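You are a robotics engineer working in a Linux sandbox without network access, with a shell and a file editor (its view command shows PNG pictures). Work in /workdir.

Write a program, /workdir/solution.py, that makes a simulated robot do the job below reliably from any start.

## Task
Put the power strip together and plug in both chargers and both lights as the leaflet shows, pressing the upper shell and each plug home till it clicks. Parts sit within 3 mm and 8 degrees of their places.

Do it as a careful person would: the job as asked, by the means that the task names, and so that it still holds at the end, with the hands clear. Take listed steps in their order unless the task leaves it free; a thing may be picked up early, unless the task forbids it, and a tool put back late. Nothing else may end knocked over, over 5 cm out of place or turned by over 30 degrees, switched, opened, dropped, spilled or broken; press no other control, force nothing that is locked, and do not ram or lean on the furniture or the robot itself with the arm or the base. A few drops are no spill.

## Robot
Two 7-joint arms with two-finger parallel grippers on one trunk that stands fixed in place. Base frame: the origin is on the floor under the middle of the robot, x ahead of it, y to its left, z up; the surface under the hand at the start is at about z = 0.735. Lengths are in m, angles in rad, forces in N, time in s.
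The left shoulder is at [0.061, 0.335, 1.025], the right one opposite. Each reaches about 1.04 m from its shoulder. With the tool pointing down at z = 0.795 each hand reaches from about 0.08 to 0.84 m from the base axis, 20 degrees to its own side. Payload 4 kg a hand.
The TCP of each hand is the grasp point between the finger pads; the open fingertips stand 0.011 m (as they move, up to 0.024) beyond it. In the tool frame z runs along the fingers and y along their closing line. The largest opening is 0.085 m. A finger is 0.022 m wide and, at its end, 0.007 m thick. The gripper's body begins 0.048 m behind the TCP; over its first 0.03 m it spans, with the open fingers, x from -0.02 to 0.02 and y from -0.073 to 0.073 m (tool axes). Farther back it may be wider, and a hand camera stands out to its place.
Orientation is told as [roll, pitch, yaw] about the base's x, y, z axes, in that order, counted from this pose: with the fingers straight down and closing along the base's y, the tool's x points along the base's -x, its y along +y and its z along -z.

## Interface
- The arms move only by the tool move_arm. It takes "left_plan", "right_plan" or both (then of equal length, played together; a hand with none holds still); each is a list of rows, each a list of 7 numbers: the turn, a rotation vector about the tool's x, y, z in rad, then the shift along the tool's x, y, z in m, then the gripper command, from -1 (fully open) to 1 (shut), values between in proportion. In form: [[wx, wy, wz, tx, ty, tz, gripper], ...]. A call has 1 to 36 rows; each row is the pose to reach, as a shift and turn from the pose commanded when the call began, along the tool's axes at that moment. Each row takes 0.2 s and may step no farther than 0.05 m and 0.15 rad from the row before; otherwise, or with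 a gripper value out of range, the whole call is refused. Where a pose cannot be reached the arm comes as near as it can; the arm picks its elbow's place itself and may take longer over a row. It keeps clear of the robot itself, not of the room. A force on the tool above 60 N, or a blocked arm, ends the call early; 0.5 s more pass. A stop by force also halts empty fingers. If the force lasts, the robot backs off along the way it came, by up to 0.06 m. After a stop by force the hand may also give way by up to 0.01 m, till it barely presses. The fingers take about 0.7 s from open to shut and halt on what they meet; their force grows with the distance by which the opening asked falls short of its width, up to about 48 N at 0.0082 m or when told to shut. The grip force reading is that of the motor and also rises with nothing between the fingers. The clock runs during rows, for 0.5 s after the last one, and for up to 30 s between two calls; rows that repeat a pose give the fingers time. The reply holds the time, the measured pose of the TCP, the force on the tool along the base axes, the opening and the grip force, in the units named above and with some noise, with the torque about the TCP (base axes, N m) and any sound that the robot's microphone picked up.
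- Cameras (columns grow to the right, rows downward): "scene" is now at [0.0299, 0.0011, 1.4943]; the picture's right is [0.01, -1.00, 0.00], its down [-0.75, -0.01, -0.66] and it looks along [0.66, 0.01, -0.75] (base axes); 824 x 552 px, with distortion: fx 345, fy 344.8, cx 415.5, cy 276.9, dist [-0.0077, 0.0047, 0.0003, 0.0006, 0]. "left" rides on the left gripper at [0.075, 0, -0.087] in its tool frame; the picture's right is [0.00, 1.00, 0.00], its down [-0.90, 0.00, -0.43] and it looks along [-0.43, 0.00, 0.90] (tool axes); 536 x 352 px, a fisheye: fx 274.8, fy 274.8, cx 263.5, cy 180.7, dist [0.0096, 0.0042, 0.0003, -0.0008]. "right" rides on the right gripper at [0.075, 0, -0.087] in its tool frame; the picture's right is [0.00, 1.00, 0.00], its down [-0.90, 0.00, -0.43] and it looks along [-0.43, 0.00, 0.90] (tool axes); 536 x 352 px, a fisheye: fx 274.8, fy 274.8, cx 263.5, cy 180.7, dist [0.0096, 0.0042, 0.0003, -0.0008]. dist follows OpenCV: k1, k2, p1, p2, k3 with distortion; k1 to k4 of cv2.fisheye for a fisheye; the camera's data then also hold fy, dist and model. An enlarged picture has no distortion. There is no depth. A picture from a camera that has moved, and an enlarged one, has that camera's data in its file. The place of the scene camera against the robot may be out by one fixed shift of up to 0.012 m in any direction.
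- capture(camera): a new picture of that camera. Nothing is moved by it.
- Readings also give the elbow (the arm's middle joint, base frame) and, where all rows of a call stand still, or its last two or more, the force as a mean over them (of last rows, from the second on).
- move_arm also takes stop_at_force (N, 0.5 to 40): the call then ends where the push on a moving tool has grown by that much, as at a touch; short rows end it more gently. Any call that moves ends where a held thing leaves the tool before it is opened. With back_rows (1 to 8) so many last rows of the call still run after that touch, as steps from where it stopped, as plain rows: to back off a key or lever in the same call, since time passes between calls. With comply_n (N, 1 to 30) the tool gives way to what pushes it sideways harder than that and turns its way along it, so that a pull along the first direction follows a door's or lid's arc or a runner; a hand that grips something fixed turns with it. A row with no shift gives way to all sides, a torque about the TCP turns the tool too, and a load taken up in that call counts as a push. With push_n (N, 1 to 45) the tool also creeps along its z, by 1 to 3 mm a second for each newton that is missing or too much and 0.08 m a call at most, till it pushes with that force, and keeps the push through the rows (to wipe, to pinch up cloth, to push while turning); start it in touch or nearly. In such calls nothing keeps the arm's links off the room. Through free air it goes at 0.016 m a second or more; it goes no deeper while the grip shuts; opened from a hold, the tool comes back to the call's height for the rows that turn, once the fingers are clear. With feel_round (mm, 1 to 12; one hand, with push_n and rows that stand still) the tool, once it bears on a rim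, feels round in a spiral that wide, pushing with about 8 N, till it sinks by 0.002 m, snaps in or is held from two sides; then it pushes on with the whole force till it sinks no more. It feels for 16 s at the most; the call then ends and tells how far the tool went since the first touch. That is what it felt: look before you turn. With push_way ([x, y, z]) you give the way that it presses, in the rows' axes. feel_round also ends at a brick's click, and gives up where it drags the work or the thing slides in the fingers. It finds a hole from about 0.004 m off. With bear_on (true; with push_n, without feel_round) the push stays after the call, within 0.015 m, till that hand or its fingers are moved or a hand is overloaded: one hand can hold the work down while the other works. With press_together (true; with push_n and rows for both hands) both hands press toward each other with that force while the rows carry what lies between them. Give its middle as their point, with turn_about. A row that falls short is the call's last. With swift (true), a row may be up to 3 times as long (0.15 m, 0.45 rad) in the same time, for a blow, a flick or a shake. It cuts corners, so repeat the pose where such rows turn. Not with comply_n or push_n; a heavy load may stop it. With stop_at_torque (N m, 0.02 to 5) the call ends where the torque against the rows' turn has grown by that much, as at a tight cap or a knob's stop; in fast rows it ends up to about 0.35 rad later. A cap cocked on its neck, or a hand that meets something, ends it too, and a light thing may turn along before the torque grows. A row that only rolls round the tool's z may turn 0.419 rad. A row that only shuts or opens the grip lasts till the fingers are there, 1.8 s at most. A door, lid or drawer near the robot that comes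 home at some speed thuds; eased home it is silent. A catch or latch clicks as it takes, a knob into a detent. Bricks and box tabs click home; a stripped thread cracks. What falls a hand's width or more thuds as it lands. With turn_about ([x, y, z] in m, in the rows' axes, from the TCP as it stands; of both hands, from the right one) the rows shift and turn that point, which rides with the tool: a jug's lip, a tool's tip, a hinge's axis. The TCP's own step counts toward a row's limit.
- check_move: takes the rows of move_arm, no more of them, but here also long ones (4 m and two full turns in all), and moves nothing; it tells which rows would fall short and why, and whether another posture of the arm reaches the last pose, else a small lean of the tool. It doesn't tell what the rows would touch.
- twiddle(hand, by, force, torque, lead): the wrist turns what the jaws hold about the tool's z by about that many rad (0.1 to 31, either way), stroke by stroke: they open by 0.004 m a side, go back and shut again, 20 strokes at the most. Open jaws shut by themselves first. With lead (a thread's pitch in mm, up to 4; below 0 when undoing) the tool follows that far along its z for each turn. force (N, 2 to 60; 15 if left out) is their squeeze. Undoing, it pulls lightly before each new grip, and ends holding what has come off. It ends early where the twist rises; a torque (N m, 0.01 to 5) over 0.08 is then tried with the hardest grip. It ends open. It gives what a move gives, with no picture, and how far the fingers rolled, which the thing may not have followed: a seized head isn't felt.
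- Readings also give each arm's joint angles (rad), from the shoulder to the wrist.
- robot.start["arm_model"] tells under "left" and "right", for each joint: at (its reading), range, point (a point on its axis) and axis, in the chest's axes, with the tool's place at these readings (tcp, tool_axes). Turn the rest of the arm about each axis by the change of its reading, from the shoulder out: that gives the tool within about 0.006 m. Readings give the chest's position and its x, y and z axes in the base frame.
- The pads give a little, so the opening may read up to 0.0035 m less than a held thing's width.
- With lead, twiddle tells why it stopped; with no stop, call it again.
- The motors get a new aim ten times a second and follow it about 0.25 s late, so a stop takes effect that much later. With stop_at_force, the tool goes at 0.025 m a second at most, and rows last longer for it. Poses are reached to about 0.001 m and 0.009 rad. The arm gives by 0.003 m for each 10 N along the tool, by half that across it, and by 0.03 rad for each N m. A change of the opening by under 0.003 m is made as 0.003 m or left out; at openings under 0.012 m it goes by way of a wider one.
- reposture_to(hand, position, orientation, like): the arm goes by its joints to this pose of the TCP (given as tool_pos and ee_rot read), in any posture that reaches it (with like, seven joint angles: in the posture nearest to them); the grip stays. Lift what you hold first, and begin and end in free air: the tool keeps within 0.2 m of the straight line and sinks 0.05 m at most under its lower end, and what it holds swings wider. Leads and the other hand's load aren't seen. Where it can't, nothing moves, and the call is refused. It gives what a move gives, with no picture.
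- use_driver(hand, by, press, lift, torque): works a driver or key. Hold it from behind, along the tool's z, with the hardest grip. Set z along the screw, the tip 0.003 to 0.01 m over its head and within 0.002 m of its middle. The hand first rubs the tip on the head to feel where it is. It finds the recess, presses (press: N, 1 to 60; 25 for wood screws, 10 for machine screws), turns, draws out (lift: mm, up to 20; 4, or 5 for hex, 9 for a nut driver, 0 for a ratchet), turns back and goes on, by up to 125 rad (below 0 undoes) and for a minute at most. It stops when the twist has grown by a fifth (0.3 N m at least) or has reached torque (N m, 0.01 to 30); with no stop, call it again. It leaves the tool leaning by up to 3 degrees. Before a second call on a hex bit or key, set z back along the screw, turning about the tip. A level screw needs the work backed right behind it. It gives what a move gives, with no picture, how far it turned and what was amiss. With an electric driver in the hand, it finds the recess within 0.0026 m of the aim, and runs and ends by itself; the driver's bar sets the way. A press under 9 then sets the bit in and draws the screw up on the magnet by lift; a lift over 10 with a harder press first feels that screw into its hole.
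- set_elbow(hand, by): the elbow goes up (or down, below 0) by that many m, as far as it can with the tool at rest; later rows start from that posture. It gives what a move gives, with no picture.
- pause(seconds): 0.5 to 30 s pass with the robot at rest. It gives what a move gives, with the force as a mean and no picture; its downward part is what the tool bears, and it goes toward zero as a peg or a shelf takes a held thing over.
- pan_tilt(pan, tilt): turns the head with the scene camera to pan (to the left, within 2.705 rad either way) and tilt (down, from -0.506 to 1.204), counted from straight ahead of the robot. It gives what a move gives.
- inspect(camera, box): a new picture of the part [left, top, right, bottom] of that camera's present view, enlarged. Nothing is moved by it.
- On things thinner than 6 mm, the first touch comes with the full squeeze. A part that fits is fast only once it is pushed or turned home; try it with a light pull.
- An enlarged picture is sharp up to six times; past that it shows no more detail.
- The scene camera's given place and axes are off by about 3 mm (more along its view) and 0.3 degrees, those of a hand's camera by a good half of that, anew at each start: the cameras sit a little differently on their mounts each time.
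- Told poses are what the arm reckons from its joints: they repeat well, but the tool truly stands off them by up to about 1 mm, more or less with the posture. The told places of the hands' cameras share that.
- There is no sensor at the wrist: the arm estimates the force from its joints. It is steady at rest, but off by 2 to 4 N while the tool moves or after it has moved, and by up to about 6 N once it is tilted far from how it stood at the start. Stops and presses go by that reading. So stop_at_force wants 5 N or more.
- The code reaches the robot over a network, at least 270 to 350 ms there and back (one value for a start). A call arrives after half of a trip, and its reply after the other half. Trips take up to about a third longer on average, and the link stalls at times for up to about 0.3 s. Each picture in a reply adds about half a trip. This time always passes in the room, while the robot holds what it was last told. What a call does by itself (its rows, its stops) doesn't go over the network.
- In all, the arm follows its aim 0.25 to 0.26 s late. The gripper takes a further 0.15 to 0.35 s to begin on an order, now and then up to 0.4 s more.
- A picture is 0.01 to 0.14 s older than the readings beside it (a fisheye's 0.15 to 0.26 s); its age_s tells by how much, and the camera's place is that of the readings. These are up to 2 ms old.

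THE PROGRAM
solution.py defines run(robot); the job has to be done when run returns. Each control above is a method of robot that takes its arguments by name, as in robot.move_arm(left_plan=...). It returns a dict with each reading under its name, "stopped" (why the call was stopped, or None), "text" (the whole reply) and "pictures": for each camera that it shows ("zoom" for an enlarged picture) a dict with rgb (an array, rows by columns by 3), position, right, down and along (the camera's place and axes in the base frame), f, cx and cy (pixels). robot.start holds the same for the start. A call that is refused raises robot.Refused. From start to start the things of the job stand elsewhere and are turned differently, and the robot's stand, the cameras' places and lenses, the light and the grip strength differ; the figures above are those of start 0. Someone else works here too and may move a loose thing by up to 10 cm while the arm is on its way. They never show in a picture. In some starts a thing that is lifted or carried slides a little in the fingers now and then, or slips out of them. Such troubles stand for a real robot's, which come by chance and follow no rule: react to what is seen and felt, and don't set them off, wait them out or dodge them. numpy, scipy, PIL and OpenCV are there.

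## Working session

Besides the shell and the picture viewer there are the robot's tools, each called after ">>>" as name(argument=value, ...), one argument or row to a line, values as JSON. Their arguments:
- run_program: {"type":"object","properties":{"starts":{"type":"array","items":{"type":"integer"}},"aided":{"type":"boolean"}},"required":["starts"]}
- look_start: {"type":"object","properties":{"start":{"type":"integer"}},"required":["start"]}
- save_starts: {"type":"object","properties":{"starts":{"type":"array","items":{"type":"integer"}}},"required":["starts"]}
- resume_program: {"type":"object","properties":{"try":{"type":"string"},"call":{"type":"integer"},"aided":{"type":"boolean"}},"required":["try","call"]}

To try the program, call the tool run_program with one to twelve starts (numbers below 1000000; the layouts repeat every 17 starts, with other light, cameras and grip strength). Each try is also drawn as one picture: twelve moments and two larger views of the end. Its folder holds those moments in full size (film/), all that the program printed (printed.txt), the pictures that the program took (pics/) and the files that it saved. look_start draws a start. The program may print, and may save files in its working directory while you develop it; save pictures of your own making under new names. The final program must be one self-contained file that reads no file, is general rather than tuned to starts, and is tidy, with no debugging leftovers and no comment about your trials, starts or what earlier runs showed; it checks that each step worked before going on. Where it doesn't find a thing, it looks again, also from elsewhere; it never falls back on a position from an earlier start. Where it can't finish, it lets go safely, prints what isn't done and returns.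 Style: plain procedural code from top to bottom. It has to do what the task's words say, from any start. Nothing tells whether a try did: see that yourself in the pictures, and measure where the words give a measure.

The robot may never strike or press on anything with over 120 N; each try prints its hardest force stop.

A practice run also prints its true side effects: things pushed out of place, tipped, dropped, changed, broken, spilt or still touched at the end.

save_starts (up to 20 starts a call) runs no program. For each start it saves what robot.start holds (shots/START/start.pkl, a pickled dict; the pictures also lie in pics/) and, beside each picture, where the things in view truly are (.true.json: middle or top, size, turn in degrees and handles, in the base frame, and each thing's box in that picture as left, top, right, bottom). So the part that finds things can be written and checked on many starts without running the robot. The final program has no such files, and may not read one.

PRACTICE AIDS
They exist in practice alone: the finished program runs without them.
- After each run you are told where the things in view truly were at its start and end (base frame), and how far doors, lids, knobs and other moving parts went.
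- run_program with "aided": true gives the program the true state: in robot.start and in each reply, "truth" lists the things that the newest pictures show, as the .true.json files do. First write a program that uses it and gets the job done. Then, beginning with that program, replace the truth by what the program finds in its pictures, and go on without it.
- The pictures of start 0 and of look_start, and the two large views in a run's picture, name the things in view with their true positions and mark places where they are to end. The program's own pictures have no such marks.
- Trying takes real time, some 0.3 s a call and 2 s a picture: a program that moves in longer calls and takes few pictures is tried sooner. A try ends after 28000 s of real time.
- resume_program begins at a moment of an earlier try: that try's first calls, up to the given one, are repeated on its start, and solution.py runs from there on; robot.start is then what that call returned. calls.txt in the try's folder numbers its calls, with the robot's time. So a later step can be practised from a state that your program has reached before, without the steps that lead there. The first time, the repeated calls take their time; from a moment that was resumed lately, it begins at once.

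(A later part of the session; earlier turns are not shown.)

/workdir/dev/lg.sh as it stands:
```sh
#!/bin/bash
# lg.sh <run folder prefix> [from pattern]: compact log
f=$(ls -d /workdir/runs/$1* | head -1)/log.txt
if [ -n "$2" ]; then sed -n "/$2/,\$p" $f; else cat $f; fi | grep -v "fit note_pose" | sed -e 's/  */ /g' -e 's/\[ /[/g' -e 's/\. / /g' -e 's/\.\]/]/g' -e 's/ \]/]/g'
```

>>> run_program(
  starts=[76,77,78,79],
  aided=true,
)

```text
start 76: the program ran to its end; ended at 1541 s after 530 calls; force stops 0; side effects: none; picture: runs/034_start76/film.png
truly, at the start (base frame, m): brass contact bar middle [0.715, 0.055, 0.751], turned -90.0 degrees; brass contact bar middle [0.775, 0.055, 0.751], turned -90.0 degrees; overload breaker middle [0.58, 0.295, 0.76], turned -84.0 degrees; rocker module middle [0.59, 0.23, 0.761], turned -95.0 degrees; charging module middle [0.67, 0.285, 0.759], turned -86.0 degrees; socket insert middle [0.76, 0.28, 0.759], turned -87.0 degrees; socket insert middle [0.75, 0.2, 0.759], turned -96.0 degrees; socket insert middle [0.61, -0.175, 0.759], turned -82.0 degrees; upper shell middle [0.67, 0.365, 0.759], turned 0.0 degrees; green travel charger middle [0.596, -0.257, 0.756], turned 6.0 degrees; pink travel charger middle [0.742, -0.318, 0.756], turned -94.0 degrees; orange night light middle [0.646, -0.235, 0.759], turned -120.0 degrees; purple stick lamp middle [0.75, -0.095, 0.777], turned -90.0 degrees; lower shell middle [0.61, 0.04, 0.75], turned -90.0 degrees; blue work board middle [0.67, 0.04, 0.748], turned -90.0 degrees
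truly, at the end (base frame, m): brass contact bar middle [0.602, 0.027, 0.755], turned -90.0 degrees; brass contact bar middle [0.621, 0.027, 0.755], turned -90.0 degrees; overload breaker middle [0.61, 0.143, 0.764], turned -89.0 degrees; rocker module middle [0.61, 0.117, 0.765], turned -90.0 degrees; charging module middle [0.611, -0.069, 0.763], turned -90.0 degrees; socket insert middle [0.611, 0.076, 0.763], turned -90.0 degrees; socket insert middle [0.61, 0.028, 0.763], turned -90.0 degrees; socket insert middle [0.611, -0.021, 0.763], turned -90.0 degrees; upper shell middle [0.495, 0.039, 0.754], turned -85.0 degrees; green travel charger middle [0.596, -0.257, 0.756], turned -40.0 degrees; pink travel charger middle [0.742, -0.318, 0.756], turned -97.0 degrees; orange night light middle [0.646, -0.235, 0.759], turned -120.0 degrees; purple stick lamp middle [0.75, -0.095, 0.777], turned -90.0 degrees
Trouble: the upper shell was dropped for practice
Trouble: the upper shell isn't where it was
Trouble: the upper shell doesn't go into its seat
Trouble: the upper shell doesn't go into its seat
Trouble: the upper shell doesn't go into its seat
Trouble: the overload breaker isn't seen in the fingers
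Trouble: the overload breaker isn't seen in the fingers
Not done: upper shell, green charger, pink charger, night light, stick lamp.

start 77: the program ran to its end; ended at 1410 s after 514 calls; force stops 0; side effects: none; picture: runs/034_start77/film.png
truly, at the start (base frame, m): brass contact bar middle [0.715, 0.055, 0.751], turned -90.0 degrees; brass contact bar middle [0.775, 0.055, 0.751], turned -90.0 degrees; overload breaker middle [0.58, 0.295, 0.76], turned -84.0 degrees; rocker module middle [0.59, 0.23, 0.761], turned -95.0 degrees; charging module middle [0.67, 0.285, 0.759], turned -86.0 degrees; socket insert middle [0.76, 0.28, 0.759], turned -87.0 degrees; socket insert middle [0.75, 0.2, 0.759], turned -96.0 degrees; socket insert middle [0.61, -0.175, 0.759], turned -82.0 degrees; upper shell middle [0.67, 0.365, 0.759], turned 0.0 degrees; green travel charger middle [0.654, -0.279, 0.756], turned 32.0 degrees; pink travel charger middle [0.793, -0.368, 0.747], turned -106.0 degrees; orange night light middle [0.81, -0.274, 0.759], turned 50.0 degrees; purple stick lamp middle [0.75, -0.095, 0.777], turned -90.0 degrees; lower shell middle [0.61, 0.04, 0.75], turned -90.0 degrees; blue work board middle [0.67, 0.04, 0.748], turned -90.0 degrees; teal pyjama shorts middle [0.735, 0.12, 0.635], its own corners (two of the hem, then the upper outer ends) [[0.497, 0.437, 0.639], [0.497, -0.198, 0.639], [0.977, -0.079, 0.639], [0.976, 0.314, 0.644]], the middle of its top edge [0.977, 0.12, 0.635], 100% lying open
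truly, at the end (base frame, m): brass contact bar middle [0.6, 0.027, 0.755], turned -90.0 degrees; brass contact bar middle [0.619, 0.027, 0.755], turned -90.0 degrees; overload breaker middle [0.61, 0.143, 0.764], turned -90.0 degrees; rocker module middle [0.609, 0.117, 0.765], turned -90.0 degrees; charging module middle [0.609, -0.069, 0.763], turned -90.0 degrees; socket insert middle [0.61, 0.075, 0.763], turned -90.0 degrees; socket insert middle [0.61, 0.028, 0.763], turned -90.0 degrees; socket insert middle [0.61, -0.02, 0.763], turned -90.0 degrees; upper shell middle [0.487, 0.077, 0.753], turned -94.0 degrees; green travel charger middle [0.654, -0.279, 0.756], turned 54.0 degrees; pink travel charger middle [0.793, -0.368, 0.747], turned -106.0 degrees; orange night light middle [0.81, -0.274, 0.759], turned 50.0 degrees; purple stick lamp middle [0.75, -0.095, 0.777], turned -90.0 degrees
Trouble: the upper shell was dropped for practice
Trouble: the upper shell doesn't go into its seat
Trouble: the upper shell doesn't go into its seat
Trouble: the upper shell doesn't go into its seat
Trouble: the upper shell doesn't go into its seat
Not done: upper shell, green charger, pink charger, night light, stick lamp.

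start 78: the program ran to its end; ended at 1457 s after 517 calls; force stops 0; side effects: none; picture: runs/034_start78/film.png
truly, at the start (base frame, m): brass contact bar middle [0.715, 0.105, 0.751], turned -90.0 degrees; brass contact bar middle [0.775, 0.105, 0.751], turned -90.0 degrees; overload breaker middle [0.58, 0.345, 0.76], turned -84.0 degrees; rocker module middle [0.59, 0.28, 0.761], turned -95.0 degrees; charging module middle [0.67, 0.335, 0.759], turned -86.0 degrees; socket insert middle [0.76, 0.33, 0.759], turned -87.0 degrees; socket insert middle [0.75, 0.25, 0.759], turned -96.0 degrees; socket insert middle [0.646, -0.279, 0.759], turned -123.0 degrees; upper shell middle [0.67, 0.415, 0.759], turned 0.0 degrees; green travel charger middle [0.792, -0.252, 0.756], turned -100.0 degrees; pink travel charger middle [0.616, -0.209, 0.756], turned -99.0 degrees; orange night light middle [0.736, -0.269, 0.759], turned -69.0 degrees; purple stick lamp middle [0.75, -0.045, 0.777], turned -90.0 degrees; lower shell middle [0.61, 0.09, 0.75], turned -90.0 degrees; blue work board middle [0.67, 0.09, 0.748], turned -90.0 degrees
truly, at the end (base frame, m): brass contact bar middle [0.601, 0.079, 0.755], turned -90.0 degrees; brass contact bar middle [0.619, 0.079, 0.755], turned -90.0 degrees; overload breaker middle [0.61, 0.196, 0.764], turned -90.0 degrees; rocker module middle [0.609, 0.169, 0.765], turned -90.0 degrees; charging module middle [0.609, -0.017, 0.763], turned -90.0 degrees; socket insert middle [0.61, 0.128, 0.763], turned -90.0 degrees; socket insert middle [0.61, 0.079, 0.763], turned -90.0 degrees; socket insert middle [0.609, 0.032, 0.763], turned -90.0 degrees; upper shell middle [0.695, 0.154, 0.763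], turned -85.0 degrees; green travel charger middle [0.792, -0.251, 0.756], turned -111.0 degrees; pink travel charger middle [0.616, -0.208, 0.756], turned -124.0 degrees; orange night light middle [0.736, -0.27, 0.759], turned -67.0 degrees; purple stick lamp middle [0.56, -0.12, 0.75], turned 45.0 degrees
Trouble: the upper shell was dropped for practice
Trouble: the upper shell doesn't go into its seat
Trouble: the upper shell doesn't go into its seat
Trouble: the upper shell doesn't go into its seat
Trouble: the upper shell doesn't go into its seat
Not done: upper shell, green charger, pink charger, night light, stick lamp.

start 79: the program ran to its end; ended at 734 s after 344 calls; force stops 0; side effects: none; picture: runs/034_start79/film.png
truly, at the start (base frame, m): brass contact bar middle [0.715, 0.055, 0.751], turned -90.0 degrees; brass contact bar middle [0.775, 0.055, 0.751], turned -90.0 degrees; overload breaker middle [0.58, 0.295, 0.76], turned -84.0 degrees; rocker module middle [0.59, 0.23, 0.761], turned -95.0 degrees; charging module middle [0.67, 0.285, 0.759], turned -86.0 degrees; socket insert middle [0.76, 0.28, 0.759], turned -87.0 degrees; socket insert middle [0.75, 0.2, 0.759], turned -96.0 degrees; socket insert middle [0.576, -0.252, 0.759], turned 119.0 degrees; upper shell middle [0.67, 0.365, 0.759], turned 0.0 degrees; green travel charger middle [0.765, -0.359, 0.747], turned -137.0 degrees; pink travel charger middle [0.847, -0.243, 0.747], turned -78.0 degrees; orange night light middle [0.646, -0.308, 0.759], turned -112.0 degrees; purple stick lamp middle [0.75, -0.095, 0.777], turned -90.0 degrees; lower shell middle [0.61, 0.04, 0.75], turned -90.0 degrees; blue work board middle [0.67, 0.04, 0.748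], turned -90.0 degrees
truly, at the end (base frame, m): brass contact bar middle [0.6, 0.028, 0.755], turned -90.0 degrees; brass contact bar middle [0.619, 0.027, 0.755], turned -90.0 degrees; overload breaker middle [0.61, 0.145, 0.764], turned -90.0 degrees; rocker module middle [0.61, 0.117, 0.765], turned -90.0 degrees; charging module middle [0.609, -0.068, 0.763], turned -90.0 degrees; socket insert middle [0.61, 0.076, 0.763], turned -91.0 degrees; socket insert middle [0.61, 0.028, 0.763], turned -90.0 degrees; socket insert middle [0.61, -0.019, 0.763], turned 90.0 degrees; upper shell middle [0.61, 0.04, 0.763], turned -90.0 degrees; green travel charger middle [0.61, 0.076, 0.791], turned 90.0 degrees; pink travel charger middle [0.611, 0.028, 0.791], turned -90.0 degrees; orange night light middle [0.611, -0.02, 0.792], turned -90.0 degrees; purple stick lamp middle [0.609, -0.068, 0.798], turned -90.0 degrees
Trouble: the upper shell slipped out of the fingers
The power strip is together and all four plugs have clicked home.
```

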